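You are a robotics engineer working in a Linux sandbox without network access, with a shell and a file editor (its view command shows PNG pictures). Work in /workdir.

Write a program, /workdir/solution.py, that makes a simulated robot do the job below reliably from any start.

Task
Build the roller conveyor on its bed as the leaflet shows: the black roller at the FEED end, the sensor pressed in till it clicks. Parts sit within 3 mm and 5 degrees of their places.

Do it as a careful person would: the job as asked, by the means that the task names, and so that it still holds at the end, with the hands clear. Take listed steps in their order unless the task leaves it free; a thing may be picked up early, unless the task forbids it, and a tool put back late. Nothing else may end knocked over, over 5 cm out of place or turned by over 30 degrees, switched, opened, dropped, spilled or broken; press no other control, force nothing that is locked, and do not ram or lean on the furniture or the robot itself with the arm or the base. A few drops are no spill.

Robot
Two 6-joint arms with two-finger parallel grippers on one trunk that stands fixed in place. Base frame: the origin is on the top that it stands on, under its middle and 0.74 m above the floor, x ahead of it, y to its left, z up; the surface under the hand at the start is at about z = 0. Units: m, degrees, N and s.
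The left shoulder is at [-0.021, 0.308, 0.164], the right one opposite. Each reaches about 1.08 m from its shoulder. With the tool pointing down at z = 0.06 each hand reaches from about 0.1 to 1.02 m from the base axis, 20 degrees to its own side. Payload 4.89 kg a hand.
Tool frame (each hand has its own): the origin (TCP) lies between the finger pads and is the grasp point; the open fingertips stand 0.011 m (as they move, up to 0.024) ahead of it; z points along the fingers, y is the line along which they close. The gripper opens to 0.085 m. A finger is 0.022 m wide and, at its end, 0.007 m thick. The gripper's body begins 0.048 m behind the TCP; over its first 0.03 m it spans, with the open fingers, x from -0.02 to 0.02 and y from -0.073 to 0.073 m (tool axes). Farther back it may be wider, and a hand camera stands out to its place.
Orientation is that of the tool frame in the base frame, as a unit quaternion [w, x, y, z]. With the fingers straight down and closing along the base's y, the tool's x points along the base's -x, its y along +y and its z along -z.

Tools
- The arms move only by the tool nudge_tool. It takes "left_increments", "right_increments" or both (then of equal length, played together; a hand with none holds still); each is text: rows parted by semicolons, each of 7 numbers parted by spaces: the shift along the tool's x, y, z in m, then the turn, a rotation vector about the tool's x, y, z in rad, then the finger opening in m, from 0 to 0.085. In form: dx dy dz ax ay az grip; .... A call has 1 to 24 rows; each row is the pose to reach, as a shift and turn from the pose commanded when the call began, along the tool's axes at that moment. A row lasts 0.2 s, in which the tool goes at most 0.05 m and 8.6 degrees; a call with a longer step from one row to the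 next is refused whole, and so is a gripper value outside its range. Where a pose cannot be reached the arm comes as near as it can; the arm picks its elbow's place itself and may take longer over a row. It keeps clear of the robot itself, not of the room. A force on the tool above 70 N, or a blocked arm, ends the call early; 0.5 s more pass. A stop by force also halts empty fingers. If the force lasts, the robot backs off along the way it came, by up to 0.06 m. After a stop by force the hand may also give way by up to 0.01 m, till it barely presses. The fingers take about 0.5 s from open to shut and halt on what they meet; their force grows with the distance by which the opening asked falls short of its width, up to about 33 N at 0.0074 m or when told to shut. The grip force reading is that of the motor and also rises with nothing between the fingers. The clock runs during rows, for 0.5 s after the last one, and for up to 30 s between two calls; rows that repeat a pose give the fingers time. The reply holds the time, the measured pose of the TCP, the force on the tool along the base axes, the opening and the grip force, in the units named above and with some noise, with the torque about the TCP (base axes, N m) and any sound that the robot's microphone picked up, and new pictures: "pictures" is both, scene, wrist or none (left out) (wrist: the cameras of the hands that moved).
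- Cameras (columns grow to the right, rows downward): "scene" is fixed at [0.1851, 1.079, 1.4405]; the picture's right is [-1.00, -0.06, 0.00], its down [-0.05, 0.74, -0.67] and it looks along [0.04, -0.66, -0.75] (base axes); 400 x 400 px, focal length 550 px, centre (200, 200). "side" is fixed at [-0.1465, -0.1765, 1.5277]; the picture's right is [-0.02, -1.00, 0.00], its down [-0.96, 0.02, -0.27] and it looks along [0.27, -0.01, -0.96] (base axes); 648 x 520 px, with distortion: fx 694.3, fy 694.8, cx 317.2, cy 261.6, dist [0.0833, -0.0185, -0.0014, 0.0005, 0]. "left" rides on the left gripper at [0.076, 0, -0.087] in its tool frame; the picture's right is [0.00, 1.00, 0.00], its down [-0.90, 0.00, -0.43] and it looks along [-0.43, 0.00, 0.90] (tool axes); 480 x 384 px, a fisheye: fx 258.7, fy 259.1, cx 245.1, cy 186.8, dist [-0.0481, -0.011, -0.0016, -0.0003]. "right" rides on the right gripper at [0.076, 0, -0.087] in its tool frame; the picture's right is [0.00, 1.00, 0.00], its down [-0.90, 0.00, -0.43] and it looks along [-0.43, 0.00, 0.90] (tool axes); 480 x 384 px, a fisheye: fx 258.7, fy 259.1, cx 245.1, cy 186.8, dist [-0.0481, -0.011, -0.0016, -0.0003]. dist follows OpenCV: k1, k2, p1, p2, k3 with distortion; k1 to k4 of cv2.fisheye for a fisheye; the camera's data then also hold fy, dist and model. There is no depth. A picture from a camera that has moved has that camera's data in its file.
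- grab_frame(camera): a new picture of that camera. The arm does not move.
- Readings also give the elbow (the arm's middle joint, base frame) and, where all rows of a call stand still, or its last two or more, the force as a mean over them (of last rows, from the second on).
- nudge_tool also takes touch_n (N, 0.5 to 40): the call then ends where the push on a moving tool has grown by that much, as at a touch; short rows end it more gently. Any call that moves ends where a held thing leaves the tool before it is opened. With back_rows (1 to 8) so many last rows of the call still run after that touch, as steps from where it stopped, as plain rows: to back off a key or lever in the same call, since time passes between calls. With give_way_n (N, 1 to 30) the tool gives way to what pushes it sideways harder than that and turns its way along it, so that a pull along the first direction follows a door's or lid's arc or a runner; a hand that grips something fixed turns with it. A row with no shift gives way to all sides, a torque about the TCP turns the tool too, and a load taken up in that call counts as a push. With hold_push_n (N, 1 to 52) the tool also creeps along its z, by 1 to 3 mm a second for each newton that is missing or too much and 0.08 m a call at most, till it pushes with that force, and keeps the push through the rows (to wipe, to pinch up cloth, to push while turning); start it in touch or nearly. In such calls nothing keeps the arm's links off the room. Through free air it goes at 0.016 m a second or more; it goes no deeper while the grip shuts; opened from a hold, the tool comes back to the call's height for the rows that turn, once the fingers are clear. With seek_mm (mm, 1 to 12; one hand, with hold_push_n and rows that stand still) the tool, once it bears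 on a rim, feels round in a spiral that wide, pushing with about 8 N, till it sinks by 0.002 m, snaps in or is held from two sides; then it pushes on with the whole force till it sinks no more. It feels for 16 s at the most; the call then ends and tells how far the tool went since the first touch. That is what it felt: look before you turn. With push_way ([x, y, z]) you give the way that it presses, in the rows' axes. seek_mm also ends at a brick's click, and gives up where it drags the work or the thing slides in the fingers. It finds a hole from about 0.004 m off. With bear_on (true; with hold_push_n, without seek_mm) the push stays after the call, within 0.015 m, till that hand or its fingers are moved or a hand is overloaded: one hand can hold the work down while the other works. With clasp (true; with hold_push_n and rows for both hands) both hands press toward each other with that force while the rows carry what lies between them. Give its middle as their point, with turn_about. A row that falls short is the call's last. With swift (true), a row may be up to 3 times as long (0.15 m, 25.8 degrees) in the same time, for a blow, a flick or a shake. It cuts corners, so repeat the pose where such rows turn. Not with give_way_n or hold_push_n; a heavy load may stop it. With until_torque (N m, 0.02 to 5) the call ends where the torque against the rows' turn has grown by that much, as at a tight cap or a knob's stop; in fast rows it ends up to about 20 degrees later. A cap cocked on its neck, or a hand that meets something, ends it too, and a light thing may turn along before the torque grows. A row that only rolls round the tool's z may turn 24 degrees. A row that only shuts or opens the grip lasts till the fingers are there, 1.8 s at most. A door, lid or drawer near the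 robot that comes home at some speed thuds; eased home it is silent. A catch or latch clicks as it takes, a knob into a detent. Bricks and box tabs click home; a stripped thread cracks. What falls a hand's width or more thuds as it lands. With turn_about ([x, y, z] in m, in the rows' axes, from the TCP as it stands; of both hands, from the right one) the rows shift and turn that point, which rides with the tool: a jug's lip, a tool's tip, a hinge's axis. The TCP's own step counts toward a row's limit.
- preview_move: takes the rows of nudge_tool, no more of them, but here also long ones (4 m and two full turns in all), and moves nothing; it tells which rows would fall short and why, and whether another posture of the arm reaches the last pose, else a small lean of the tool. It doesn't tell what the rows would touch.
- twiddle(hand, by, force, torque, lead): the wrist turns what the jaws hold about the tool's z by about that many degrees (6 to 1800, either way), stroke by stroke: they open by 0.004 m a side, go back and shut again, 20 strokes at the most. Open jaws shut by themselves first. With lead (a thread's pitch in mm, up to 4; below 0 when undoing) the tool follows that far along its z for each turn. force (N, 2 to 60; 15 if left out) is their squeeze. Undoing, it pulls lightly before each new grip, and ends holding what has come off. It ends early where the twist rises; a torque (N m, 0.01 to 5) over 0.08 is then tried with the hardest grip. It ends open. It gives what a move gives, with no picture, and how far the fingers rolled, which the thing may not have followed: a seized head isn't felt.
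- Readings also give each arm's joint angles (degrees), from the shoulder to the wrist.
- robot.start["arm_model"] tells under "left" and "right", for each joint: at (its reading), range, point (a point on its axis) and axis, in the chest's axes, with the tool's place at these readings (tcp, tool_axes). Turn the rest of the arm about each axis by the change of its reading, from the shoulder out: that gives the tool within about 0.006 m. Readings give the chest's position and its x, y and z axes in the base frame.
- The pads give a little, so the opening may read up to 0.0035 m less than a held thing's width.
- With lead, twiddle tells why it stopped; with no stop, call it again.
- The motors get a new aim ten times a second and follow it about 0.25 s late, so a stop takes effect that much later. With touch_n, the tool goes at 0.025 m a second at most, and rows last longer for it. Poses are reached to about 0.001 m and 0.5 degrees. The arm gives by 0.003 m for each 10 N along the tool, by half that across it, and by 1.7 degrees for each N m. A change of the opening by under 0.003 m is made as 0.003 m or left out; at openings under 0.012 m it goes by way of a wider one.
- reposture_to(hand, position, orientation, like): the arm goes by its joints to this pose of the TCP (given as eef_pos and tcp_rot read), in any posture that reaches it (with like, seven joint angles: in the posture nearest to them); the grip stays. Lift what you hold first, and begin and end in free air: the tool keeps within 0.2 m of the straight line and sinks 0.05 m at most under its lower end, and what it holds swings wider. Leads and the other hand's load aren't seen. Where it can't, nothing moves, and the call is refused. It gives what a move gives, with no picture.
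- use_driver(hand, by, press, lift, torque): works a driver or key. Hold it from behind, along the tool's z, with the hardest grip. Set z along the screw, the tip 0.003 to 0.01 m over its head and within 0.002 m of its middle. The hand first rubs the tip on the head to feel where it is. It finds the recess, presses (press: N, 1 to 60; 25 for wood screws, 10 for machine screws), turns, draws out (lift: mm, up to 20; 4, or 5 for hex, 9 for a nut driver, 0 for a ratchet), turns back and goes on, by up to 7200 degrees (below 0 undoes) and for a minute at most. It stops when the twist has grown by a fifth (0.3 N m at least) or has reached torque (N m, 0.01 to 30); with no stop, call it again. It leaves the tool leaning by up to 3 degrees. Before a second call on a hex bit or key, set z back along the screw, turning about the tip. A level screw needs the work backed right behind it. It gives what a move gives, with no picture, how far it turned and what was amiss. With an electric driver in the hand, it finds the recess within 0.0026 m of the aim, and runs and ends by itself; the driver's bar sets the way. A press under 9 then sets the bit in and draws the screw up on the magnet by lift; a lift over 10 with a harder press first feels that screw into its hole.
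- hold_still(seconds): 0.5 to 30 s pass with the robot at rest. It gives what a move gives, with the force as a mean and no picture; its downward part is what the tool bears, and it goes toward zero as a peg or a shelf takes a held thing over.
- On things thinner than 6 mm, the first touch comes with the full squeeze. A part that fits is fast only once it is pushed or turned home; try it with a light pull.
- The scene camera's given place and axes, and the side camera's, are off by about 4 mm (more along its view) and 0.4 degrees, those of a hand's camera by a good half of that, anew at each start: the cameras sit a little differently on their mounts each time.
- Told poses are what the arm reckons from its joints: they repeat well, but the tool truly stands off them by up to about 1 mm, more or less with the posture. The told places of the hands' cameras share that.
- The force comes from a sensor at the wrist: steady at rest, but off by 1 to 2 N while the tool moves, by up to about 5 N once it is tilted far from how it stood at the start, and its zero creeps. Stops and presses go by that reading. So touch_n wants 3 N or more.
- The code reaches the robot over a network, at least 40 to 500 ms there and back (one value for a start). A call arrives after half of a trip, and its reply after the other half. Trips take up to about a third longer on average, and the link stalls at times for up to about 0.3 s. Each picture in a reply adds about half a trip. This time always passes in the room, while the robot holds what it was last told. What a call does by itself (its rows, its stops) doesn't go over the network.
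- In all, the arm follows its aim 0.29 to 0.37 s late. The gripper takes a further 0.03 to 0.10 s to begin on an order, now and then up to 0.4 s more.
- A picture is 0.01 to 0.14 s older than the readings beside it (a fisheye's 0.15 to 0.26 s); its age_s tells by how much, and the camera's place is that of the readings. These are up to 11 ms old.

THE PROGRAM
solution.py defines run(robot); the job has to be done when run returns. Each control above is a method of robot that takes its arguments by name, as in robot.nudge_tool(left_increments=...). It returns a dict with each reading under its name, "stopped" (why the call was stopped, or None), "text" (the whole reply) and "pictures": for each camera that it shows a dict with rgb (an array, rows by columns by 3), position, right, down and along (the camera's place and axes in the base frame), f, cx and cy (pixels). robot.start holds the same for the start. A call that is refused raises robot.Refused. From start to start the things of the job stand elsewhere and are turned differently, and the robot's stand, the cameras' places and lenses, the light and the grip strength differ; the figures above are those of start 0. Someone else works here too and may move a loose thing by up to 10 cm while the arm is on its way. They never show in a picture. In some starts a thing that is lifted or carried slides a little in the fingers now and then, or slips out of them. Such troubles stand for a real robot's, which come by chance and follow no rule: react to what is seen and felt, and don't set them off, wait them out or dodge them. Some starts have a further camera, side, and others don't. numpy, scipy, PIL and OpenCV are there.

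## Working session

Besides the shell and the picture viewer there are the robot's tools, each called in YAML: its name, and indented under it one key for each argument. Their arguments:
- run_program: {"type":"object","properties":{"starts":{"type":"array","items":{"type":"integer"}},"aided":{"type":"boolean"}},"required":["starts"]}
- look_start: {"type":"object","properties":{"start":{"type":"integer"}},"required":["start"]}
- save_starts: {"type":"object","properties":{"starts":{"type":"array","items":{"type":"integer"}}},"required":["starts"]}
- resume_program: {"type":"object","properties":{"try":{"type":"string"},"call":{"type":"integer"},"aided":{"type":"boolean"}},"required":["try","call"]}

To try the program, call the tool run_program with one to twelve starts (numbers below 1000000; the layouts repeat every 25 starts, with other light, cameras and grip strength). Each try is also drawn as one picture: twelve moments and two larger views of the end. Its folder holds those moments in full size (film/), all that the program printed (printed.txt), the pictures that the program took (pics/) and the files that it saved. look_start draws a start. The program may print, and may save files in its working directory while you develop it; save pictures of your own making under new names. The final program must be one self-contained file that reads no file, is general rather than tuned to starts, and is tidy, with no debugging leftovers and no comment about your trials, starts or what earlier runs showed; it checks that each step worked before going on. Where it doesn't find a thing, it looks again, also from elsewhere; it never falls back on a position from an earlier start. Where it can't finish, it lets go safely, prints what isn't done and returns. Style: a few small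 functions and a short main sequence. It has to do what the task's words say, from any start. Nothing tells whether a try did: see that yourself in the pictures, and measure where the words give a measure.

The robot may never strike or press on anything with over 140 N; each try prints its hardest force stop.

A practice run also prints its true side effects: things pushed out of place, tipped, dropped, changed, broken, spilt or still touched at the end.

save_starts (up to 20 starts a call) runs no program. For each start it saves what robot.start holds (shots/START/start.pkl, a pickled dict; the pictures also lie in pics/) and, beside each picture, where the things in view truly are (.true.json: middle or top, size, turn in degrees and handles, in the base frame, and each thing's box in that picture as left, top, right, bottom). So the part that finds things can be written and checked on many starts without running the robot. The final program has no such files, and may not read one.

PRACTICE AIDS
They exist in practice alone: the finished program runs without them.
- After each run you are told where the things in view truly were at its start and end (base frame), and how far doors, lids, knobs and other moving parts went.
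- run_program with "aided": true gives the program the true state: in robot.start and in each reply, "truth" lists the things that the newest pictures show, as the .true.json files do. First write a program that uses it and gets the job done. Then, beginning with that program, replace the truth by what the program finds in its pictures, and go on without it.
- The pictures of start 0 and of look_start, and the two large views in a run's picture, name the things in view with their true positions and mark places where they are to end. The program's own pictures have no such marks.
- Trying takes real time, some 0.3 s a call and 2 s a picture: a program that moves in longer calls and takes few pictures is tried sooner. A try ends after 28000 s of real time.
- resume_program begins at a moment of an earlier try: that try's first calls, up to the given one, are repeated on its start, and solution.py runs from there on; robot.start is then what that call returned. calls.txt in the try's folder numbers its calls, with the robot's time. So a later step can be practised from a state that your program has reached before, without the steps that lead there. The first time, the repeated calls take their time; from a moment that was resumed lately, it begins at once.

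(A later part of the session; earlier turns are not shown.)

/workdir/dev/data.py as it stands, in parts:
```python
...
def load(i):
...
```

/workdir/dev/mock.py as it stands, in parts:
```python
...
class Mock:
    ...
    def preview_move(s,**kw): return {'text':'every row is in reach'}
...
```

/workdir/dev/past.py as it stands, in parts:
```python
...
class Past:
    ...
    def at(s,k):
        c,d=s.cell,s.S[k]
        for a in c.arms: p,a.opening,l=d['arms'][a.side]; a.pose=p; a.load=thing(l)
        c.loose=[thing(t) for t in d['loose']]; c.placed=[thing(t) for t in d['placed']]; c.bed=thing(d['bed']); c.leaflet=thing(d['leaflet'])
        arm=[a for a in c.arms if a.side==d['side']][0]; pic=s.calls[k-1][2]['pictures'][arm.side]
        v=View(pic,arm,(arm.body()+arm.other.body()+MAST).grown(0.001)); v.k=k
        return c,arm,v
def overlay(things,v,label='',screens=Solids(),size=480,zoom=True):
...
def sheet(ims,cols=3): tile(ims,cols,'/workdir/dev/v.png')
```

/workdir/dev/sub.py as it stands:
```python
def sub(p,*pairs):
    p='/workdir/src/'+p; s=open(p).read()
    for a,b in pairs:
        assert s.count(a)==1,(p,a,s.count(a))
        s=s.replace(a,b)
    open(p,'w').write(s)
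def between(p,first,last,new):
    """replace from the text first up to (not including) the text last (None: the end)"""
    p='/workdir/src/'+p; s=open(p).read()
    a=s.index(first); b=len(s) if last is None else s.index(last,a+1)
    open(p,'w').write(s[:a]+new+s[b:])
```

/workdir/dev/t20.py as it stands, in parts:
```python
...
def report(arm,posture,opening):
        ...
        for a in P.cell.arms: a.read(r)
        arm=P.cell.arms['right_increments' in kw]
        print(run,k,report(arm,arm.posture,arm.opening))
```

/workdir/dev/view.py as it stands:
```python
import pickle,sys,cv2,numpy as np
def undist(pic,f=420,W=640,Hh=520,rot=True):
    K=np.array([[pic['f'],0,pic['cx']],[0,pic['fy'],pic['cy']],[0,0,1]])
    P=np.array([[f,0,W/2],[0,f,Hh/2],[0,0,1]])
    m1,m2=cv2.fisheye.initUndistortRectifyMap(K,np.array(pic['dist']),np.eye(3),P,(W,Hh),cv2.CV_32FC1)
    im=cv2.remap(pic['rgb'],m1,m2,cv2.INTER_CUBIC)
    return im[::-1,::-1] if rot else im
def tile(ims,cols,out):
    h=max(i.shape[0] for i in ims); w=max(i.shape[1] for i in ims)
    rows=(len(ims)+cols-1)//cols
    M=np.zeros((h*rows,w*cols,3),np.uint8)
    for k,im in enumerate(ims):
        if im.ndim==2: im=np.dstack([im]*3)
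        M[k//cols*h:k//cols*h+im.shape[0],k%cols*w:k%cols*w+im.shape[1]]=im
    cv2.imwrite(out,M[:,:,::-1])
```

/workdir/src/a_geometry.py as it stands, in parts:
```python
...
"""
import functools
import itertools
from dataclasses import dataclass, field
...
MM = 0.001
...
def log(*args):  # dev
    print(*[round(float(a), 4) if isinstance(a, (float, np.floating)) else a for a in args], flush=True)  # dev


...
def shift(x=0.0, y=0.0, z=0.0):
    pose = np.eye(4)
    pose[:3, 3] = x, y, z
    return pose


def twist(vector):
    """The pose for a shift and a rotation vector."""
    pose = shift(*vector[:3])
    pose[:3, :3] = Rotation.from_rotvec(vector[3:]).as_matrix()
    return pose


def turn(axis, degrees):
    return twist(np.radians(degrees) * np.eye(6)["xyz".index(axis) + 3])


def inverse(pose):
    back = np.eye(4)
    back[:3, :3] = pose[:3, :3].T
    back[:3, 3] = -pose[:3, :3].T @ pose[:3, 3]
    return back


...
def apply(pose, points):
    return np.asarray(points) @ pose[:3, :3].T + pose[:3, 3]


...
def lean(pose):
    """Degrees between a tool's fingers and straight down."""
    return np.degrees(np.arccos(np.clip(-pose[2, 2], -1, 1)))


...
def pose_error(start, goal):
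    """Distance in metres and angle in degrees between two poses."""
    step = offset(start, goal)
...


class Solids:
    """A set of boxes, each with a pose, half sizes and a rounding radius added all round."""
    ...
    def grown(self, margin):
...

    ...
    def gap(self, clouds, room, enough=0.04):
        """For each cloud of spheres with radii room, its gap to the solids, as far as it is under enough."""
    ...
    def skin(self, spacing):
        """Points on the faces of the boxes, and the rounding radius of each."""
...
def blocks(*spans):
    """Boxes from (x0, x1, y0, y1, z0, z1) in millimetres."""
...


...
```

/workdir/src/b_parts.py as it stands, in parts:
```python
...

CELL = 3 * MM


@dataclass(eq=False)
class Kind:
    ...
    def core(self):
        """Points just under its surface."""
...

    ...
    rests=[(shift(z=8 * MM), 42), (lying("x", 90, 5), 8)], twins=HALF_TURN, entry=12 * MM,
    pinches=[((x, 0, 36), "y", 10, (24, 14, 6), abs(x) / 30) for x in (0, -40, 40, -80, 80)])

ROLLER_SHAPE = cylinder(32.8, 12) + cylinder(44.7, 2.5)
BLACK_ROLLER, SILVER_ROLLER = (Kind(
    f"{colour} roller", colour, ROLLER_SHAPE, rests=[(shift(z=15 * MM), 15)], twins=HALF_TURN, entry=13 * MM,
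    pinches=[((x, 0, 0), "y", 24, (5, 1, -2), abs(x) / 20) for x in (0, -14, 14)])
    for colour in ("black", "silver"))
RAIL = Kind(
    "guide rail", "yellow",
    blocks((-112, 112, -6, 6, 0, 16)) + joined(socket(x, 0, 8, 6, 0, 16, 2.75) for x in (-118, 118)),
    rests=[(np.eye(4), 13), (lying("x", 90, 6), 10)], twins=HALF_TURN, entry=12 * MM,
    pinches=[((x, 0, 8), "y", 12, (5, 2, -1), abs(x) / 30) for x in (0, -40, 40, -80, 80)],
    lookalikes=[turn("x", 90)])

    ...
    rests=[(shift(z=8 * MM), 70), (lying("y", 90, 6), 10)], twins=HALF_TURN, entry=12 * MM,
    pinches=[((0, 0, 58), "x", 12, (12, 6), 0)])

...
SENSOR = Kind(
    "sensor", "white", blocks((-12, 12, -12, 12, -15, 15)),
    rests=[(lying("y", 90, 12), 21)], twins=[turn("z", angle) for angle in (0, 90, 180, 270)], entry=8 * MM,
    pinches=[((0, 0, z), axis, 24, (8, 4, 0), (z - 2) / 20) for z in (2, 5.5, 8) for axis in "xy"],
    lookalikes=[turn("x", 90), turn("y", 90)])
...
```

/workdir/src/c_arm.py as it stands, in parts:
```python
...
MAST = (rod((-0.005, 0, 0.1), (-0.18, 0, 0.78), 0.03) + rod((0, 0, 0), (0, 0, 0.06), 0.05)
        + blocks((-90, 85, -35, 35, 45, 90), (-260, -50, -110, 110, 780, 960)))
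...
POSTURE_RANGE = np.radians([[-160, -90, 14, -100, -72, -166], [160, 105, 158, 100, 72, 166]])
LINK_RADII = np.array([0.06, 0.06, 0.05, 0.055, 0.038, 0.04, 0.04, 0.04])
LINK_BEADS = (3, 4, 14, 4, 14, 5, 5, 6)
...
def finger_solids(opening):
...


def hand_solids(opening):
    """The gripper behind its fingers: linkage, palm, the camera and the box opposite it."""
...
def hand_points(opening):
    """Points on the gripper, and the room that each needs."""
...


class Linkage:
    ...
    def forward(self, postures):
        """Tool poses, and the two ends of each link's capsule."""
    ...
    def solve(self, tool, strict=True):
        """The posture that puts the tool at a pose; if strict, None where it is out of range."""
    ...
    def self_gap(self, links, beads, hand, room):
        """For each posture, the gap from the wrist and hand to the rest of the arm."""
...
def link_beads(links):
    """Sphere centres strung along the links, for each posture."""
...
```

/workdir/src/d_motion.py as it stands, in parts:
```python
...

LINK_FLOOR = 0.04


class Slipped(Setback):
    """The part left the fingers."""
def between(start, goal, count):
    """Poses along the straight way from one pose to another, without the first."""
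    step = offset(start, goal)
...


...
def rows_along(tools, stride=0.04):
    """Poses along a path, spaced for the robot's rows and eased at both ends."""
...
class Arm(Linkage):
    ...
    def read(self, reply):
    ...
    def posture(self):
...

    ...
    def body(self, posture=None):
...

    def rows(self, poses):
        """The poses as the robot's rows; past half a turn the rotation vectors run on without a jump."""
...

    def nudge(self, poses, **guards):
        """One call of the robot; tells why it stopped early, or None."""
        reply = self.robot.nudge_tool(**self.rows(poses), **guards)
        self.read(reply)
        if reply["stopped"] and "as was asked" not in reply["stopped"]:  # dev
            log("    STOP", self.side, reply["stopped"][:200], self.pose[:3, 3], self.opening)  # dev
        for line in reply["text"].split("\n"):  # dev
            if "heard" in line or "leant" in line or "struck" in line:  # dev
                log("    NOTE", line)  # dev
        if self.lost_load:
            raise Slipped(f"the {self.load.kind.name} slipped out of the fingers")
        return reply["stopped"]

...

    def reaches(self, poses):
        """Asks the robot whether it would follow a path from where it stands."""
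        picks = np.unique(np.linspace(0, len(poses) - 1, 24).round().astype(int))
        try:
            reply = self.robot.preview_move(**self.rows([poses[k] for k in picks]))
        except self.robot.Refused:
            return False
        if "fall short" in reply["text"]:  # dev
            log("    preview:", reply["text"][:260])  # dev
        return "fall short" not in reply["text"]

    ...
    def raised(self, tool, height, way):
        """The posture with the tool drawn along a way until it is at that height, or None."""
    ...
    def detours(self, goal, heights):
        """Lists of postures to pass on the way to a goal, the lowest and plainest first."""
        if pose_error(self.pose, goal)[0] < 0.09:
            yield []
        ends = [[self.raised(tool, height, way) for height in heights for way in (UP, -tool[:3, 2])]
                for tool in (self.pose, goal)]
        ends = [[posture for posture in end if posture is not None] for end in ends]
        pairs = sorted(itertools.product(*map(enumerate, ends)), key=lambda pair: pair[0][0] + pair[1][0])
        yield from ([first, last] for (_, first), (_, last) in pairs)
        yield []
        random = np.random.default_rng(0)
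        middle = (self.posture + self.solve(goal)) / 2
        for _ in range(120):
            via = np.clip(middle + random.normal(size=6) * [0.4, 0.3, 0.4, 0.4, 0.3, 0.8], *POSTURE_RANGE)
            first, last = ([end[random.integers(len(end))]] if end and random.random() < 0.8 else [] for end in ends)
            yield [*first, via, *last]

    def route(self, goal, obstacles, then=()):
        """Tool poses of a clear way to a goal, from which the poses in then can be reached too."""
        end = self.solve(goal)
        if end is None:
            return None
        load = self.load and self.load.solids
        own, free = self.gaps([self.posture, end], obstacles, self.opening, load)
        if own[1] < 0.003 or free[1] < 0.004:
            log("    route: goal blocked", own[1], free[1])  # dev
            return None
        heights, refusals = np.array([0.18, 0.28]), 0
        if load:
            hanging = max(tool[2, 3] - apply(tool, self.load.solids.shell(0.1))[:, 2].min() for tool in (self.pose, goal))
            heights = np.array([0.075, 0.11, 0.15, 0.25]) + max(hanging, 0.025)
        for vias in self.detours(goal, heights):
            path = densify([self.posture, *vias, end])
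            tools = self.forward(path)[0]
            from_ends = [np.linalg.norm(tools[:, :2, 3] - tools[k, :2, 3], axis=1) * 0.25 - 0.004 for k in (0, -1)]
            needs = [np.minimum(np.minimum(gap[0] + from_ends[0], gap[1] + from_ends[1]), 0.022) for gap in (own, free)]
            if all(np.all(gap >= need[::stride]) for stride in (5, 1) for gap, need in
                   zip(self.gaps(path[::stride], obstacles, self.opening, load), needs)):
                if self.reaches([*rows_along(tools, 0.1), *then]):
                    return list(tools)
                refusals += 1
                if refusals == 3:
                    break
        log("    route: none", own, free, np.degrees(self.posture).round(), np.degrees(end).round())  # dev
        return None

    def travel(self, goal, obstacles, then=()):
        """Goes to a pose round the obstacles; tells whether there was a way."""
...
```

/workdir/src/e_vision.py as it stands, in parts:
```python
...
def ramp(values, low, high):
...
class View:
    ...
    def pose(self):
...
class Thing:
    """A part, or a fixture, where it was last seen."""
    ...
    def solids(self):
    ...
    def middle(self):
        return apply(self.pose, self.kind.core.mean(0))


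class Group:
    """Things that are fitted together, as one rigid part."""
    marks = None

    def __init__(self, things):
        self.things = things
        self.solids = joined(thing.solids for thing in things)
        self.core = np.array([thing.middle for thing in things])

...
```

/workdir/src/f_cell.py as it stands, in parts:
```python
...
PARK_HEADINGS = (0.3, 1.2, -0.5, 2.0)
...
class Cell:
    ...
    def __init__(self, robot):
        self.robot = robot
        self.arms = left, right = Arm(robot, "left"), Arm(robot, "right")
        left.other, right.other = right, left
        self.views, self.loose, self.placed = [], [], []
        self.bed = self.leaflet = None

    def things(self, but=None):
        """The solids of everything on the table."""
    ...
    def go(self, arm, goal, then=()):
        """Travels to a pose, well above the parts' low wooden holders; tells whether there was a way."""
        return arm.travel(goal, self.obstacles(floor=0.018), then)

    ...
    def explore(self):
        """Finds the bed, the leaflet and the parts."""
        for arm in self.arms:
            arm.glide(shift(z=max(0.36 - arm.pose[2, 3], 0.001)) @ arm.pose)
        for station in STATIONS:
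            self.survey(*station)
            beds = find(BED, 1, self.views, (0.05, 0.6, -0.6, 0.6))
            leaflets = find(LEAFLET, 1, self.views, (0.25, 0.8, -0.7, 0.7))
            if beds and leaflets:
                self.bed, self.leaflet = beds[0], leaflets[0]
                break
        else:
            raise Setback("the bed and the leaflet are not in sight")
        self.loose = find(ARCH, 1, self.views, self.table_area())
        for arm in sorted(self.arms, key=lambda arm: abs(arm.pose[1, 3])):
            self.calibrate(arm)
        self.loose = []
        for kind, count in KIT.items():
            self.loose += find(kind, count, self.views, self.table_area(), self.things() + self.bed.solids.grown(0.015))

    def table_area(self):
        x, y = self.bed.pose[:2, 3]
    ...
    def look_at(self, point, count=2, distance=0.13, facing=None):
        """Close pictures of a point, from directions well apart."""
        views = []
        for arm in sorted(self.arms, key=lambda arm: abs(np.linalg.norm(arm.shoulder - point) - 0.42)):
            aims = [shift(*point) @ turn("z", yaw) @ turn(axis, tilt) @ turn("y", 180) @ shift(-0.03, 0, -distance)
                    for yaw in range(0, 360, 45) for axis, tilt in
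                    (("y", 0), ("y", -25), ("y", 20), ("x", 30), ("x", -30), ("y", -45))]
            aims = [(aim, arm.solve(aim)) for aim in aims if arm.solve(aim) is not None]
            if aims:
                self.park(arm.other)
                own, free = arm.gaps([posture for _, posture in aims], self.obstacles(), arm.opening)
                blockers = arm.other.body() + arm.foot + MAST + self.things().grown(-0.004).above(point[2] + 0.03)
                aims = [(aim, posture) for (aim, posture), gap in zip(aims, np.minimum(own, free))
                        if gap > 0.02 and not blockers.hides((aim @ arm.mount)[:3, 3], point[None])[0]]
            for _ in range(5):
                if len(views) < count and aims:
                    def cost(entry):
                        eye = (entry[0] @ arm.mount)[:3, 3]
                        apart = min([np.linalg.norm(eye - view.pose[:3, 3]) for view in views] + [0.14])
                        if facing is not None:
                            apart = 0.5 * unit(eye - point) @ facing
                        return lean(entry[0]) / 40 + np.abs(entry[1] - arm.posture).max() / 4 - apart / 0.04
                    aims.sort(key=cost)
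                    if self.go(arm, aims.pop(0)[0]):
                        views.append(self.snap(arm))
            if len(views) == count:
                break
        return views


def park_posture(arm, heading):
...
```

```bash
cd /workdir/dev; cat > t21.py <<'EOF'
"""my gaps at the rows that previews refused, and the least gaps of those that passed"""
from t20 import *
import re,collections
low=collections.defaultdict(list)
for run in sys.argv[1:]:
    P=Past(run); A=P.cell.arms
    for k,(n,kw,r) in enumerate(P.calls):
        if isinstance(r,str): continue
        if n=='nudge_tool':
            for a in A: a.read(r)
        if n=='preview_move':
            arm=A['right_increments' in kw]; rows=np.array([[float(v) for v in x.split()] for x in kw[arm.side+'_increments'].split(';')])
            post=[arm.solve(arm.pose@twist(x[:6]),strict=False) for x in rows]
            m=re.search(r'row (\d+): ([^;]*); short by ([\d.]+)',r['text'])
            if m:
                j=int(m.group(1))-1; tools,links=arm.forward(post[j]); pts,room=hand_points(round(arm.opening,3))
                sg=arm.self_gap(links,link_beads(links),apply(tools[0],pts)[None],room)[0]
                print(run,k+1,j+1,len(rows),m.group(2)[19:],m.group(3),'self',round(sg*1000),report(arm,post[j],arm.opening)[:2],np.degrees(post[j]).round())
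            else:
                for p in post[::2]+post[-1:]:
                    g=report(arm,p,arm.opening)[0]
                    if g[0]<34: low[g[1],g[2]].append(g[0])
for key,v in low.items(): print(key,sorted(v)[:6])
EOF
python t21.py 019_start26 019_start28 019_start46 017_start2 017_start0 | awk '!s[$4$5$6$7$8$9$10$11$12]++' | cut -c1-220 | head -50
```

```text
019_start26 257 10 10 the robot's body 0.007 self 17 [(128, 'mast', 'flange', ''), (145, 'mast', 'hand', array([ 0.015, -0.066, -0.092]))] [-55. -23. 157.  26. -16.  62.]
019_start26 258 11 11 the robot's body 0.007 self 17 [(128, 'mast', 'flange', ''), (145, 'mast', 'hand', array([ 0.015, -0.066, -0.092]))] [-55. -23. 157.  26. -16.  62.]
019_start26 259 12 12 the robot's body 0.007 self 17 [(128, 'mast', 'flange', ''), (145, 'mast', 'hand', array([ 0.015, -0.066, -0.092]))] [-55. -23. 157.  26. -16.  62.]
019_start26 261 10 10 the robot's body 0.011 self 15 [(127, 'mast', 'flange', ''), (144, 'mast', 'hand', array([ 0.015, -0.066, -0.092]))] [-55. -23. 156.  26. -15.  62.]
019_start26 262 11 11 the robot's body 0.011 self 15 [(127, 'mast', 'flange', ''), (144, 'mast', 'hand', array([ 0.015, -0.066, -0.092]))] [-55. -23. 156.  26. -15.  62.]
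019_start26 263 12 12 the robot's body 0.011 self 15 [(127, 'mast', 'flange', ''), (144, 'mast', 'hand', array([ 0.015, -0.066, -0.092]))] [-55. -23. 156.  26. -15.  62.]
019_start26 265 22 22 the robot's body 0.008 self 17 [(128, 'mast', 'flange', ''), (145, 'mast', 'hand', array([-0.015,  0.066, -0.092]))] [ -55.  -23.  157.   26.  -16. -118.]
019_start26 266 24 24 the robot's body 0.008 self 17 [(128, 'mast', 'flange', ''), (145, 'mast', 'hand', array([-0.015,  0.066, -0.092]))] [ -55.  -23.  157.   26.  -16. -118.]
019_start26 269 22 22 the robot's body 0.011 self 15 [(127, 'mast', 'flange', ''), (144, 'mast', 'hand', array([-0.015,  0.066, -0.092]))] [ -55.  -23.  156.   26.  -15. -118.]
019_start26 270 24 24 the robot's body 0.011 self 15 [(127, 'mast', 'flange', ''), (144, 'mast', 'hand', array([-0.015,  0.066, -0.092]))] [ -55.  -23.  156.   26.  -15. -118.]
019_start26 273 10 10 the robot's body 0.008 self 17 [(128, 'mast', 'flange', ''), (145, 'mast', 'hand', array([ 0.015, -0.066, -0.092]))] [-55. -23. 157.  26. -16.  62.]
019_start26 274 11 11 the robot's body 0.008 self 17 [(128, 'mast', 'flange', ''), (145, 'mast', 'hand', array([ 0.015, -0.066, -0.092]))] [-55. -23. 157.  26. -16.  62.]
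019_start26 275 12 12 the robot's body 0.008 self 17 [(128, 'mast', 'flange', ''), (145, 'mast', 'hand', array([ 0.015, -0.066, -0.092]))] [-55. -23. 157.  26. -16.  62.]
019_start26 281 9 9 the robot's body 0.01 self 18 [(98, 'mast', 'flange', ''), (140, 'mast', 'hand', array([ 0.015, -0.066, -0.092]))] [-72. -20. 156.  25. -22.  76.]
019_start26 282 11 11 the robot's body 0.01 self 18 [(98, 'mast', 'flange', ''), (140, 'mast', 'hand', array([ 0.015, -0.066, -0.092]))] [-72. -20. 156.  25. -22.  76.]
019_start26 295 10 10 the robot's body 0.007 self 17 [(127, 'mast', 'flange', ''), (145, 'mast', 'hand', array([ 0.015, -0.066, -0.092]))] [-55. -23. 157.  26. -16.  62.]
019_start26 296 11 11 the robot's body 0.007 self 17 [(127, 'mast', 'flange', ''), (145, 'mast', 'hand', array([ 0.015, -0.066, -0.092]))] [-55. -23. 157.  26. -16.  62.]
019_start26 297 12 12 the robot's body 0.007 self 17 [(127, 'mast', 'flange', ''), (145, 'mast', 'hand', array([ 0.015, -0.066, -0.092]))] [-55. -23. 157.  26. -16.  62.]
019_start26 299 10 10 the robot's body 0.01 self 15 [(126, 'mast', 'flange', ''), (144, 'mast', 'hand', array([ 0.015, -0.066, -0.092]))] [-56. -24. 156.  26. -16.  62.]
019_start26 300 11 11 the robot's body 0.01 self 15 [(126, 'mast', 'flange', ''), (144, 'mast', 'hand', array([ 0.015, -0.066, -0.092]))] [-56. -24. 156.  26. -16.  62.]
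019_start26 303 22 22 the robot's body 0.007 self 17 [(127, 'mast', 'flange', ''), (145, 'mast', 'hand', array([-0.015,  0.066, -0.092]))] [ -55.  -23.  157.   26.  -16. -118.]
019_start26 304 24 24 the robot's body 0.007 self 17 [(127, 'mast', 'flange', ''), (145, 'mast', 'hand', array([-0.015,  0.066, -0.092]))] [ -55.  -23.  157.   26.  -16. -118.]
019_start26 307 22 22 the robot's body 0.01 self 15 [(126, 'mast', 'flange', ''), (144, 'mast', 'hand', array([-0.015,  0.066, -0.092]))] [ -56.  -24.  156.   26.  -16. -118.]
019_start26 308 24 24 the robot's body 0.01 self 15 [(126, 'mast', 'flange', ''), (144, 'mast', 'hand', array([-0.015,  0.066, -0.092]))] [ -56.  -24.  156.   26.  -16. -118.]
019_start28 382 15 15 the other arm 0.01 self 83 [(21, 'shoulder', 'hand', array([ 0.098, -0.015, -0.126])), (28, 'upper', 'wrist2', '')] [-69.  57.  51.   0.  -3.   9.]
019_start28 383 24 24 the other arm 0.01 self 83 [(21, 'shoulder', 'hand', array([ 0.098, -0.015, -0.126])), (28, 'upper', 'wrist2', '')] [-69.  57.  51.   0.  -3.   9.]
019_start28 384 18 18 the other arm 0.01 self 83 [(21, 'shoulder', 'hand', array([ 0.098, -0.015, -0.126])), (28, 'upper', 'wrist2', '')] [-69.  57.  51.   0.  -3.   9.]
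019_start28 390 15 15 the other arm 0.007 self 83 [(21, 'shoulder', 'hand', array([ 0.098, -0.015, -0.126])), (28, 'upper', 'wrist2', '')] [-69.  57.  51.   0.  -3.   9.]
019_start28 391 24 24 the other arm 0.007 self 83 [(21, 'shoulder', 'hand', array([ 0.098, -0.015, -0.126])), (28, 'upper', 'wrist2', '')] [-69.  57.  51.   0.  -3.   9.]
019_start28 392 18 18 the other arm 0.007 self 83 [(21, 'shoulder', 'hand', array([ 0.098, -0.015, -0.126])), (28, 'upper', 'wrist2', '')] [-69.  57.  51.   0.  -3.   9.]
019_start28 398 16 16 the other arm 0.013 self 84 [(18, 'shoulder', 'hand', array([ 0.098, -0.015, -0.098])), (28, 'upper', 'hand', array([ 0.098, -0.015, -0.098]))] [-69.  62.  39.  15.  -1.   9.]
019_start28 399 20 20 the other arm 0.013 self 84 [(18, 'shoulder', 'hand', array([ 0.098, -0.015, -0.098])), (28, 'upper', 'hand', array([ 0.098, -0.015, -0.098]))] [-69.  62.  39.  15.  -1.   9.]
019_start28 400 17 17 the other arm 0.013 self 84 [(18, 'shoulder', 'hand', array([ 0.098, -0.015, -0.098])), (28, 'upper', 'hand', array([ 0.098, -0.015, -0.098]))] [-69.  62.  39.  15.  -1.   9.]
019_start28 402 15 15 the other arm 0.004 self 83 [(20, 'shoulder', 'hand', array([ 0.098, -0.015, -0.126])), (29, 'upper', 'wrist2', '')] [-69.  57.  51.   0.  -3.   9.]
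019_start28 403 24 24 the other arm 0.004 self 83 [(20, 'shoulder', 'hand', array([ 0.098, -0.015, -0.126])), (29, 'upper', 'wrist2', '')] [-69.  57.  51.   0.  -3.   9.]
019_start28 404 18 18 the other arm 0.004 self 83 [(20, 'shoulder', 'hand', array([ 0.098, -0.015, -0.126])), (29, 'upper', 'wrist2', '')] [-69.  57.  51.   0.  -3.   9.]
019_start28 410 16 16 the other arm 0.01 self 84 [(18, 'shoulder', 'hand', array([ 0.098, -0.015, -0.098])), (28, 'upper', 'hand', array([ 0.098, -0.015, -0.098]))] [-69.  62.  39.  15.  -1.   9.]
019_start28 411 20 20 the other arm 0.01 self 84 [(18, 'shoulder', 'hand', array([ 0.098, -0.015, -0.098])), (28, 'upper', 'hand', array([ 0.098, -0.015, -0.098]))] [-69.  62.  39.  15.  -1.   9.]
019_start28 412 17 17 the other arm 0.01 self 84 [(18, 'shoulder', 'hand', array([ 0.098, -0.015, -0.098])), (28, 'upper', 'hand', array([ 0.098, -0.015, -0.098]))] [-69.  62.  39.  15.  -1.   9.]
019_start28 442 15 15 the other arm 0.004 self 84 [(22, 'shoulder', 'hand', array([ 0.098, -0.015, -0.126])), (30, 'upper', 'wrist2', '')] [-69.  58.  50.   0.  -3.   9.]
019_start28 443 24 24 the other arm 0.004 self 84 [(22, 'shoulder', 'hand', array([ 0.098, -0.015, -0.126])), (30, 'upper', 'wrist2', '')] [-69.  58.  50.   0.  -3.   9.]
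019_start28 444 18 18 the other arm 0.004 self 84 [(22, 'shoulder', 'hand', array([ 0.098, -0.015, -0.126])), (30, 'upper', 'wrist2', '')] [-69.  58.  50.   0.  -3.   9.]
019_start46 292 24 24 the other arm 0.004 self 84 [(28, 'upper', 'wrist2', ''), (36, 'shoulder', 'hand', array([-0.056,  0.017, -0.12 ]))] [ 69.  56.  52.   0.   0. 110.]
019_start46 312 24 24 the other arm 0.007 self 84 [(28, 'upper', 'wrist2', ''), (36, 'shoulder', 'hand', array([-0.056,  0.017, -0.12 ]))] [ 69.  56.  52.   0.   0. 110.]
('shoulder', 'hand') [21, 21, 21, 21, 21, 21]
('mast', 'hand') [18, 18, 29, 29]
('mast', 'elbow') [32]
('upper', 'wrist2') [26, 27, 28, 29, 29, 29]
```

```bash
cd /workdir/dev; cat > t22.py <<'EOF'
from past import *
ims=[]
for arg in sys.argv[1:]:
    run,ks=arg.split(':'); P=Past(run)
    for k in map(int,ks.split(',')):
        c,arm,v=P.at(k)
        if arm.load: t=[Thing(arm.load.kind,arm.pose@arm.load.pose)]
        else: t=[min(c.loose,key=lambda t:np.linalg.norm(t.middle-arm.pose[:3,3]))]
        ims.append(overlay(t,v,run,size=400))
sheet(ims,3)
EOF
python t22.py 019_start46:227,243,319 019_start28:309,324,150
```

```text
(no output)
```

View /workdir/dev/v.png

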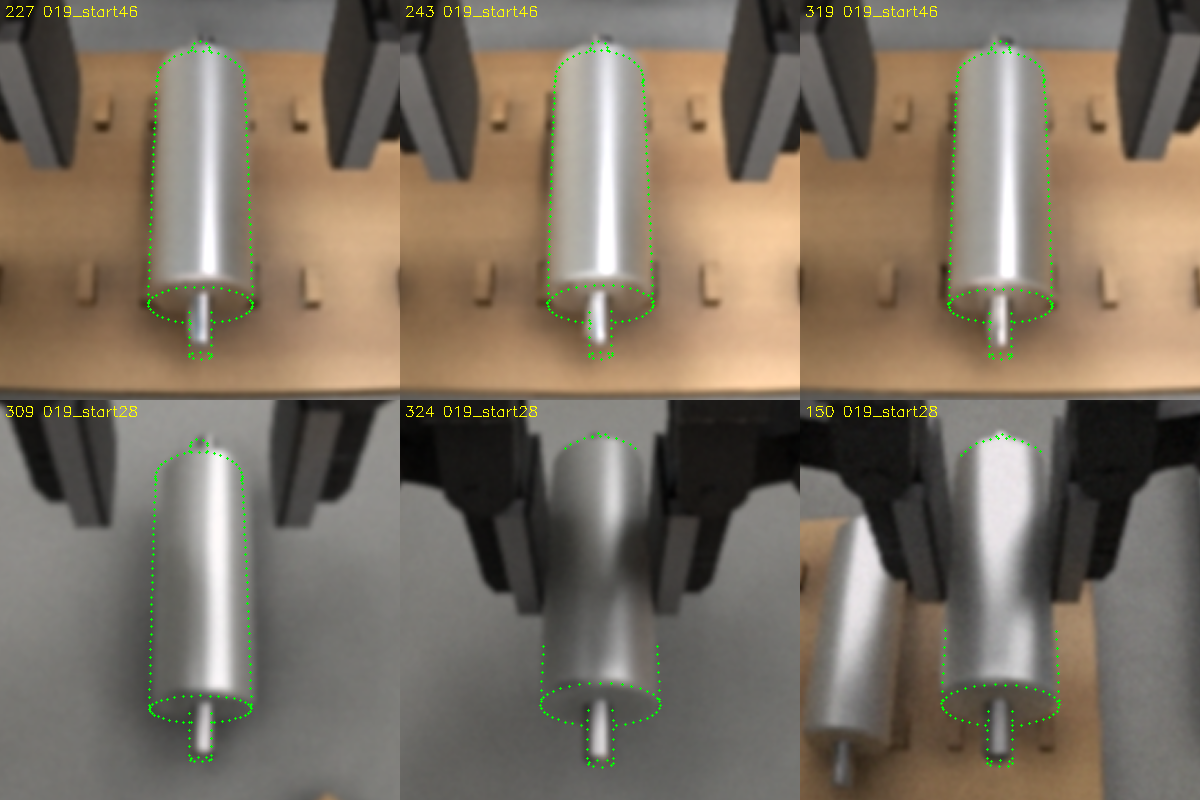

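```bash
cd /workdir
cat > src/g_plan.py <<'EOF'
from f_cell import *


# ---------------------------------------------------------------- choosing a grasp

STANDOFF = 0.045
HEADROOM = 0.012
AS_IT_IS = [np.eye(4)]


@dataclass
class Transfer:
    """How one arm takes a part from one place to another."""
    arm: Arm
    grasp: np.ndarray    # the tool in the part's axes
    twin: np.ndarray     # the part in its new place's axes
    width: float
    opening: float       # of the fingers, on the way in
    release: float       # and on the way out
    park: float          # the heading of the other arm meanwhile

    def resembles(self, other):
        distance, angle = pose_error(self.grasp, other.grasp)
        return self.arm is other.arm and distance < 0.012 and angle < 20 and pose_error(self.twin, other.twin)[1] < 50


def rolled_up(part):
    """The turns about a roller's own axis at which it may be taken; for other parts, no turn."""
    if part.kind.solids is not ROLLER_SHAPE:
        return AS_IT_IS
    upright = np.degrees(np.arctan2(-part.pose[2, 1], part.pose[2, 2]))
    return [turn("x", upright + roll) for roll in (0, -15, 15, -30, 30, -45, 45)]


def strain(posture):
    """A cost for a far-turned wrist, and for an elbow that is stretched or folded."""
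    return abs(posture[5]) / 8 + abs(posture[2] - 2) ** 2 / 2


def clearance(arm, tool, rise, obstacles, width):
    """The widest safe opening at a tool pose, the postures on the ways in and out, and a cost; or None."""
    tools = [tool, tool @ shift(z=-0.015), tool @ shift(z=-STANDOFF), shift(z=rise / 2) @ tool, shift(z=rise) @ tool]
    postures = [arm.solve(pose) for pose in tools]
    if any(posture is None for posture in postures):
        return None
    for spare, need in (0.022, 0.002), (0.012, 0.002), (0.007, 0.001), (0.0045, -0.0005):
        own, free = arm.gaps(postures, obstacles, width + spare, others=Solids())
        if own.min() < -0.01 or free.min() < -0.012:
            return None
        if own.min() > 0.006 and free[:3].min() > need:
            return width + spare, postures, 3 * ramp(own.min(), 0.028, 0.012) + 0.4 * ramp(free[:3].min(), 0.003, 0)
    return None


def parking(arm, postures, opening):
    """A heading at which the other arm stands clear of some postures, and a cost; or None."""
    gaps = {}
    for park in PARK_HEADINGS:
        parked = arm.other.body(park_posture(arm.other, park))
        gaps[park] = arm.gap_to(parked, postures, opening).min()
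        if gaps[park] > 0.02:
            break
    park = max(gaps, key=gaps.get)
    return (park, 3 * ramp(gaps[park], 0.02, 0.004)) if gaps[park] > 0.004 else None


def transfers(cell, part, place, twins, arms):
    """The workable ways to carry a part to a place, about the best first."""
    options = []
    for (cost, grasp, width), roll in itertools.product(part.kind.grasps, rolled_up(part)):
        start = part.pose @ roll @ grasp
        for arm in arms if lean(start) < 62 else ():
            first = arm.solve(start)
            for twin in twins if first is not None else ():
                end = place @ twin @ grasp
                last = arm.solve(end) if lean(end) < 92 else None
                if last is not None:
                    effort = cost + lean(start) / 25 + lean(end) / 35 + strain(first) + strain(last)
                    options.append((effort, arm, grasp, roll, twin, width))
    around, rise, ready = cell.obstacles(but=part), part.kind.entry + HEADROOM, []
    at_start = around + part.solids + part.footing
    for cost, arm, grasp, roll, twin, width in sorted(options, key=lambda option: option[0]):
        while ready and ready[0][0] < cost:
            yield ready.pop(0)[1]
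        start = clearance(arm, part.pose @ roll @ grasp, rise, at_start, width)
        end = start and clearance(arm, place @ twin @ grasp, rise, around + part.kind.solids.at(place @ twin), width)
        park = end and parking(arm, start[1] + end[1], start[0])
        if park:
            transfer = Transfer(arm, roll @ grasp, twin @ inverse(roll), width, start[0], end[0], park[0])
            bisect.insort(ready, (cost + start[2] + end[2] + park[1], transfer), key=lambda entry: entry[0])
    yield from (transfer for _, transfer in ready)


def unlike(transfers, known, count):
    """Up to so many transfers that resemble none of the known ones, to which they are added."""
    for transfer in itertools.islice((new for new in transfers if not any(map(new.resembles, known))), count):
        known.append(transfer)
        yield transfer


def stopovers(cell, part, seat):
    """Transfers that put a part down on the bare table, so that it can go to its seat from there; and where."""
    kind, spins = part.kind, [turn("z", yaw) for yaw in range(0, 360, 30)]
    spots = sorted(cell.bare_spots, key=lambda spot: np.linalg.norm(spot - cell.bed.middle - [0.07, 0, 0]))
    for rest, spot in itertools.product([np.eye(4), kind.rests[-1][0]], spots):
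        if cell.things(but=part).distance(spot) > kind.length / 2 + 0.03:
            stand = shift(*spot[:2], -Thing(kind, rest).lowest) @ rest
            twins = [inverse(rest) @ spin @ rest for spin in spins]
            for transfer in unlike(transfers(cell, part, stand, twins, cell.arms), cell.tried, 4):
                if any(transfers(cell, Thing(kind, stand @ transfer.twin), seat, kind.twins, cell.arms)):
                    yield transfer, stand @ transfer.twin


def meeting(cell, kind, give, take):
    """A pose in the air, low and if possible not over the bed, at which two hands can both hold a part; or None."""
    options = []
    for yaw, roll in itertools.product(range(0, 360, 30), (-60, -40, -20, 20, 40, 60)):
        tilted = turn("z", yaw) @ turn("x", roll)
        if max(lean(tilted @ give.grasp), lean(tilted @ take.grasp)) < 75:
            for spot in itertools.product((0.2, 0.28, 0.36, 0.44), np.linspace(-0.3, 0.3, 7), (0.11, 0.17, 0.24)):
                pose = shift(*spot) @ tilted
                postures = [hold.arm.solve(pose @ hold.grasp @ shift(z=-back))
                            for hold in (give, take) for back in (0, STANDOFF)]
                if all(posture is not None for posture in postures):
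                    over_bed = ramp(cell.bed.solids.distance(np.array(spot) * [1, 1, 0]), 0.12, 0)
                    options.append((sum(map(strain, postures)) / 2 + 12 * spot[2] + 2 * over_bed, pose, postures))
    obstacles = cell.obstacles(floor=0.018)
    for _, pose, postures in sorted(options, key=lambda option: option[0]):
        gaps = (hold.arm.gaps(mine, obstacles, hold.opening, kind.solids.at(inverse(hold.grasp)),
                              other.arm.solids(theirs, other.opening))
                for hold, mine, other, theirs in ((give, postures[:2], take, postures[2]),
                                                  (take, postures[2:], give, postures[0])))
        if all(free.min() > 0.015 for _, free in gaps):
            return pose
    return None
EOF
grep -n "def gaps" -A22 src/d_motion.py
```

```text
132:    def gaps(self, postures, obstacles, opening, load=None, others=None):
133-        """For each posture, the gaps to the robot itself and to the obstacles."""
134-        tools, links = self.forward(postures)
135-        points, room = hand_points(round(opening, 3))
136-        if load is not None:
137-            extra, extra_room = load.skin(0.02)
138-            points, room = np.r_[points, extra], np.r_[room, extra_room]
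139-        hand = points @ tools[:, :3, :3].transpose(0, 2, 1) + tools[:, None, :3, 3]
140-        beads = link_beads(links)
141-        own = self.self_gap(links, beads, hand, room)
142-        first = LINK_BEADS[0]
143-        groups = (beads[:, first:], np.repeat(LINK_RADII, LINK_BEADS)[first:]), (hand, room)
144-        others = MAST + (self.other.body() if others is None else others)
145-        free = (beads[:, first:, 2] - groups[0][1]).min(1) - LINK_FLOOR
146-        for points, room in groups:
147-            own, free = np.minimum(own, others.gap(points, room)), np.minimum(free, obstacles.gap(points, room))
148-        return own, free
149-
150-    def raised(self, tool, height, way):
151-        """The posture with the tool drawn along a way until it is at that height, or None."""
152-        rise = max(height - tool[2, 3], 0) / max(way[2], 0.5)
153-        return self.solve(shift(*way * rise) @ tool)
154-
```

```bash
cd /workdir/dev; python - <<'EOF'
from sub import *
sub('a_geometry.py',("import functools\n","import bisect\nimport functools\n"))
between('d_motion.py','    def reaches(self','    def raised(','''    def objection(self, poses):
        """Asks the robot whether it would follow a path from where it stands; tells why not, or None."""
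        picks = np.unique(np.linspace(0, len(poses) - 1, 24).round().astype(int))
        try:
            text = self.robot.preview_move(**self.rows([poses[k] for k in picks]))["text"]
        except self.robot.Refused as refusal:
            return str(refusal)
        if "fall short" in text:  # dev
            log("    preview:", text[:160])  # dev
        return text if "fall short" in text else None

    def gaps(self, postures, obstacles, opening, load=None, other=None):
        """For each posture, the gaps to the robot itself, with the other arm's body if given, and to the obstacles."""
        tools, links = self.forward(postures)
        points, room = hand_points(round(opening, 3))
        if load is not None:
            extra, extra_room = load.skin(0.02)
            points, room = np.r_[points, extra], np.r_[room, extra_room]
        hand = points @ tools[:, :3, :3].transpose(0, 2, 1) + tools[:, None, :3, 3]
        beads, first = link_beads(links), LINK_BEADS[0]
        radii = np.repeat(LINK_RADII, LINK_BEADS)[first:]
        robot = MAST + (other or Solids()).grown(ARM_MARGIN)
        own, free = self.self_gap(links, beads, hand, room), (beads[:, first:, 2] - radii).min(1) - LINK_FLOOR
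        for points, room in (beads[:, first:], radii), (hand, room):
            own, free = np.minimum(own, robot.gap(points, room)), np.minimum(free, obstacles.gap(points, room))
        return own, free

''')
sub('d_motion.py',("LINK_FLOOR = 0.04\n","LINK_FLOOR = 0.04   # the links stay this high, clear of the parts' holders\nARM_MARGIN = 0.016  # the robot keeps its arms this much farther apart than it keeps an arm from itself\n"),
("""        load = self.load and self.load.solids
        own, free = self.gaps([self.posture, end], obstacles, self.opening, load)
""","""        load, other = self.load and self.load.solids, self.other.body()
        own, free = self.gaps([self.posture, end], obstacles, self.opening, load, other)
"""),
("zip(self.gaps(path[::stride], obstacles, self.opening, load), needs)):","zip(self.gaps(path[::stride], obstacles, self.opening, load, other), needs)):"),
("""                if self.reaches([*rows_along(tools, 0.1), *then]):
                    return list(tools)
                refusals += 1
                if refusals == 3:
""","""                objection = self.objection([*rows_along(tools, 0.1), *then])
                if objection is None:
                    return list(tools)
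                refusals += 1
                if refusals == 5 or "no clear posture" in objection:
"""),
("""        for _ in range(120):
            via = np.clip(middle + random.normal(size=6) * [0.4, 0.3, 0.4, 0.4, 0.3, 0.8], *POSTURE_RANGE)
""","""        for scale in (0.15, 0.4, 0.8) * 70:
            via = np.clip(middle + random.normal(size=6) * [1, 0.7, 1, 1, 0.7, 2] * scale, *POSTURE_RANGE)
"""),
("""        self.read(reply)
        if reply""","""        self.read(reply)
        self.other.read(reply)
        if reply"""),
("""        if self.lost_load:
            raise Slipped(f"the {self.load.kind.name} slipped out of the fingers")
""","""        for arm in self, self.other:
            if arm.lost_load:
                raise Slipped(f"the {arm.load.kind.name} slipped out of the fingers")
"""),
("""if "heard" in line or "leant" in line or "struck" in line:""","""if "heard" in line or "leant" in line or "struck" in line or "out of reach" in line:"""))
sub('f_cell.py',("self.obstacles(), arm.opening)","self.obstacles(), arm.opening,\n                                     other=arm.other.body())"),
("""        return arm.travel(goal, self.obstacles(floor=0.018), then)""","""        held = arm.other.load.solids.at(arm.other.pose) if arm.other.load else Solids()
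        return arm.travel(goal, self.obstacles(floor=HOLDER_HEIGHT) + held, then)"""),
("""        self.bed = self.leaflet = None
""","""        self.bed = self.leaflet = None
        self.bare_spots, self.fallen, self.tried = [], set(), []
"""),
("""self.things() + self.bed.solids.grown(0.015))
""","""self.things() + self.bed.solids.grown(0.015))
        self.bare_spots = [part.middle for part in self.loose if part.kind in (SENSOR, RAIL)]
"""))
sub('b_parts.py',("CELL = 3 * MM\n","CELL = 3 * MM\nHOLDER_HEIGHT = 18 * MM\n"),
("for x in (0, -40, 40, -80, 80)])\n\nROLLER","for x in (0, -40, 40, -80, 80)]\n    + [((x, 0, 32), \"z\", 36, (3, 1), 0) for x in (-60, 60)])\n\nROLLER"),
("pinches=[((x, 0, 0), \"y\", 24, (5, 1, -2), abs(x) / 20) for x in (0, -14, 14)])","pinches=[((0, 0, 0), \"y\", 24, (9, 6, 3, 0), 0)] + [((x, 0, 0), \"y\", 24, (5, 1), 1) for x in (-14, 14)])"),
("for x in (0, -40, 40, -80, 80)],\n","for x in (0, -40, 40, -80, 80)]\n    + [((x, 0, 8), \"z\", 16, (4, 1), abs(x) / 60) for x in (-60, 60, -90, 90)],\n"),
("pinches=[((0, 0, 58), \"x\", 12, (12, 6), 0)])","pinches=[((0, 0, 58), \"x\", 12, (20, 12, 6), 0)] + [((0, 0, z), \"y\", 56, (4, 2), 2) for z in (48, 58)])"))
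sub('e_vision.py',("""        return apply(self.pose, self.kind.core.mean(0))
""","""        return apply(self.pose, self.kind.core.mean(0))

    @property
    def lowest(self):
        return apply(self.pose, self.kind.core)[:, 2].min() - 1.5 * MM

    @property
    def footing(self):
        \"\"\"The holder that it must be lying on, if it is off the table.\"\"\"
        return blocks((-60, 60, -60, 60, -10, min(self.lowest, HOLDER_HEIGHT) / MM - 1)).at(shift(*self.middle[:2]))
"""))
between('g_plan.py','def parking(','def transfers(','''def crowding(own):
    """A cost for coming so near the robot itself that it may refuse."""
    return 3 * ramp(own.min(), 0.028, 0.012)


def parking(arm, postures, opening):
    """A cost, and the heading at which the other arm stands clearest of some postures."""
    costs = {}
    for park in PARK_HEADINGS:
        own = arm.gaps(postures, Solids(), opening, other=arm.other.body(park_posture(arm.other, park)))[0]
        costs[park] = crowding(own) if own.min() > 0.006 else np.inf
        if costs[park] == 0:
            break
    return min(costs.values()), min(costs, key=costs.get)


''')
sub('g_plan.py',(", width + spare, others=Solids())",", width + spare)"),
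("3 * ramp(own.min(), 0.028, 0.012) + 0.4 * ramp(free[:3].min(), 0.003, 0)","0.4 * ramp(free[:3].min(), 0.003, 0)"),
("""        park = end and parking(arm, start[1] + end[1], start[0])
        if park:
            transfer = Transfer(arm, roll @ grasp, twin @ inverse(roll), width, start[0], end[0], park[0])
            bisect.insort(ready, (cost + start[2] + end[2] + park[1], transfer), key=lambda entry: entry[0])
""","""        risk, park = parking(arm, start[1] + end[1], start[0]) if end else (np.inf, None)
        if risk < np.inf:
            transfer = Transfer(arm, roll @ grasp, twin @ inverse(roll), width, start[0], end[0], park)
            bisect.insort(ready, (cost + start[2] + end[2] + risk, transfer), key=lambda entry: entry[0])
"""))
between('g_plan.py','    obstacles = cell.obstacles(floor=0.018)',None,'''    obstacles = cell.obstacles(floor=HOLDER_HEIGHT)
    for _, pose, postures in sorted(options, key=lambda option: option[0]):
        gaps = (hold.arm.gaps(mine, obstacles, hold.opening, other=other.arm.solids(theirs, other.opening))
                for hold, mine, other, theirs in ((give, postures[:2], take, postures[2]),
                                                  (take, postures[2:], give, postures[0])))
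        if (obstacles + MAST).distance(apply(pose, kind.core)).min() > 0.035 and all(np.min(gap) > 0.02 for gap in gaps):
            return pose
    return None


def handovers(cell, part, seat):
    """For a long part that lies the wrong way up: one hand's grasp, the other's, and where they meet."""
    kind = part.kind
    for giver in sorted(cell.arms, key=lambda arm: abs(np.linalg.norm(arm.shoulder - part.middle) - 0.42)):
        takes = [take for twin in kind.twins
                 for take in unlike(transfers(cell, Thing(kind, seat @ twin), seat, [twin], [giver.other]), [], 12)]
        for give in unlike(transfers(cell, part, part.pose, AS_IT_IS, [giver]), cell.tried, 4):
            hand = (hand_solids(give.opening) + finger_solids(give.opening)).at(give.grasp)
            apart = [take for take in takes
                     if hand.distance(apply(take.grasp, hand_points(take.opening)[0])).min() > ARM_MARGIN + 0.028]
            for take in sorted(apart, key=lambda take: abs(take.grasp[0, 3]) / 0.04 + lean(take.grasp) / 20)[:3]:
                pose = meeting(cell, kind, give, take)
                if pose is not None:
                    yield give, take, pose
                    break
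''')
EOF
cat t6.py | head -50
```

```text
# planner on the true layouts
from data import *
from g_plan import *
from truth import truth
from mock import Mock
import os,time; os.chdir('/workdir')
beds={}
for i in [int(a) for a in sys.argv[1:]] or range(25):
    T=truth(i)
    if i in STARTS: T=load(i)[2]
    N={t['name']:t for t in T}
    if 'conveyor bed' not in N or 'leaflet' not in N: print(i,'incomplete',len(T)); continue
    c=Cell(Mock(i)); c.bed=Thing(*true_pose(N['conveyor bed'])); L=N['leaflet']
    c.leaflet=Thing(LEAFLET,shift(*L['centre'][:2])@turn('z',L['yaw'])@shift(0,-0.096))
    for t in T:
        k,p=true_pose(t)
        if t['name']=='sensor arch' and t['tilt']>60: p=shift(*t['centre'])@turn('z',t['yaw'])@turn('y',86)@shift(z=-.058)
        if k and k is not BED: c.loose.append(Thing(k,p))
    B=c.bed.pose; out=[]; t0=time.time()
    steps=[(FRAME,shift(0,y,.012)) for y in(.04,-.04)]+[(BLACK_ROLLER if x==-100 else SILVER_ROLLER,shift(x*MM,0,.051)@turn('z',90)) for x in NOTCHES]+[(RAIL,shift(0,y,.062)) for y in(.04,-.04)]+[(END_STOP,shift(.145,0,.012)),(ARCH,shift(.04,0,.012)),(SENSOR,shift(.04,0,.135))]
    for k,S in steps:
        P=[t for t in c.loose if t.kind is k]
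        if not P: out.append(k.name[:3]+'?')
        else:
            p=P[0]; tr=next(transfers(c,p,B@S),None); c.loose.remove(p)
            out.append(k.name[:3]+(f':{tr.arm.side[0]}{lean(p.pose@tr.grasp):.0f}/{lean(B@S@tr.twin@tr.grasp):.0f}'+(f'p{tr.park}' if tr.park!=0.3 else '') if tr else f':NONE{p.pose[:2,3]}'))
        c.placed.append(Thing(k,B@S))
    print(i,f'{time.time()-t0:.0f}s',*out,flush=True)
```

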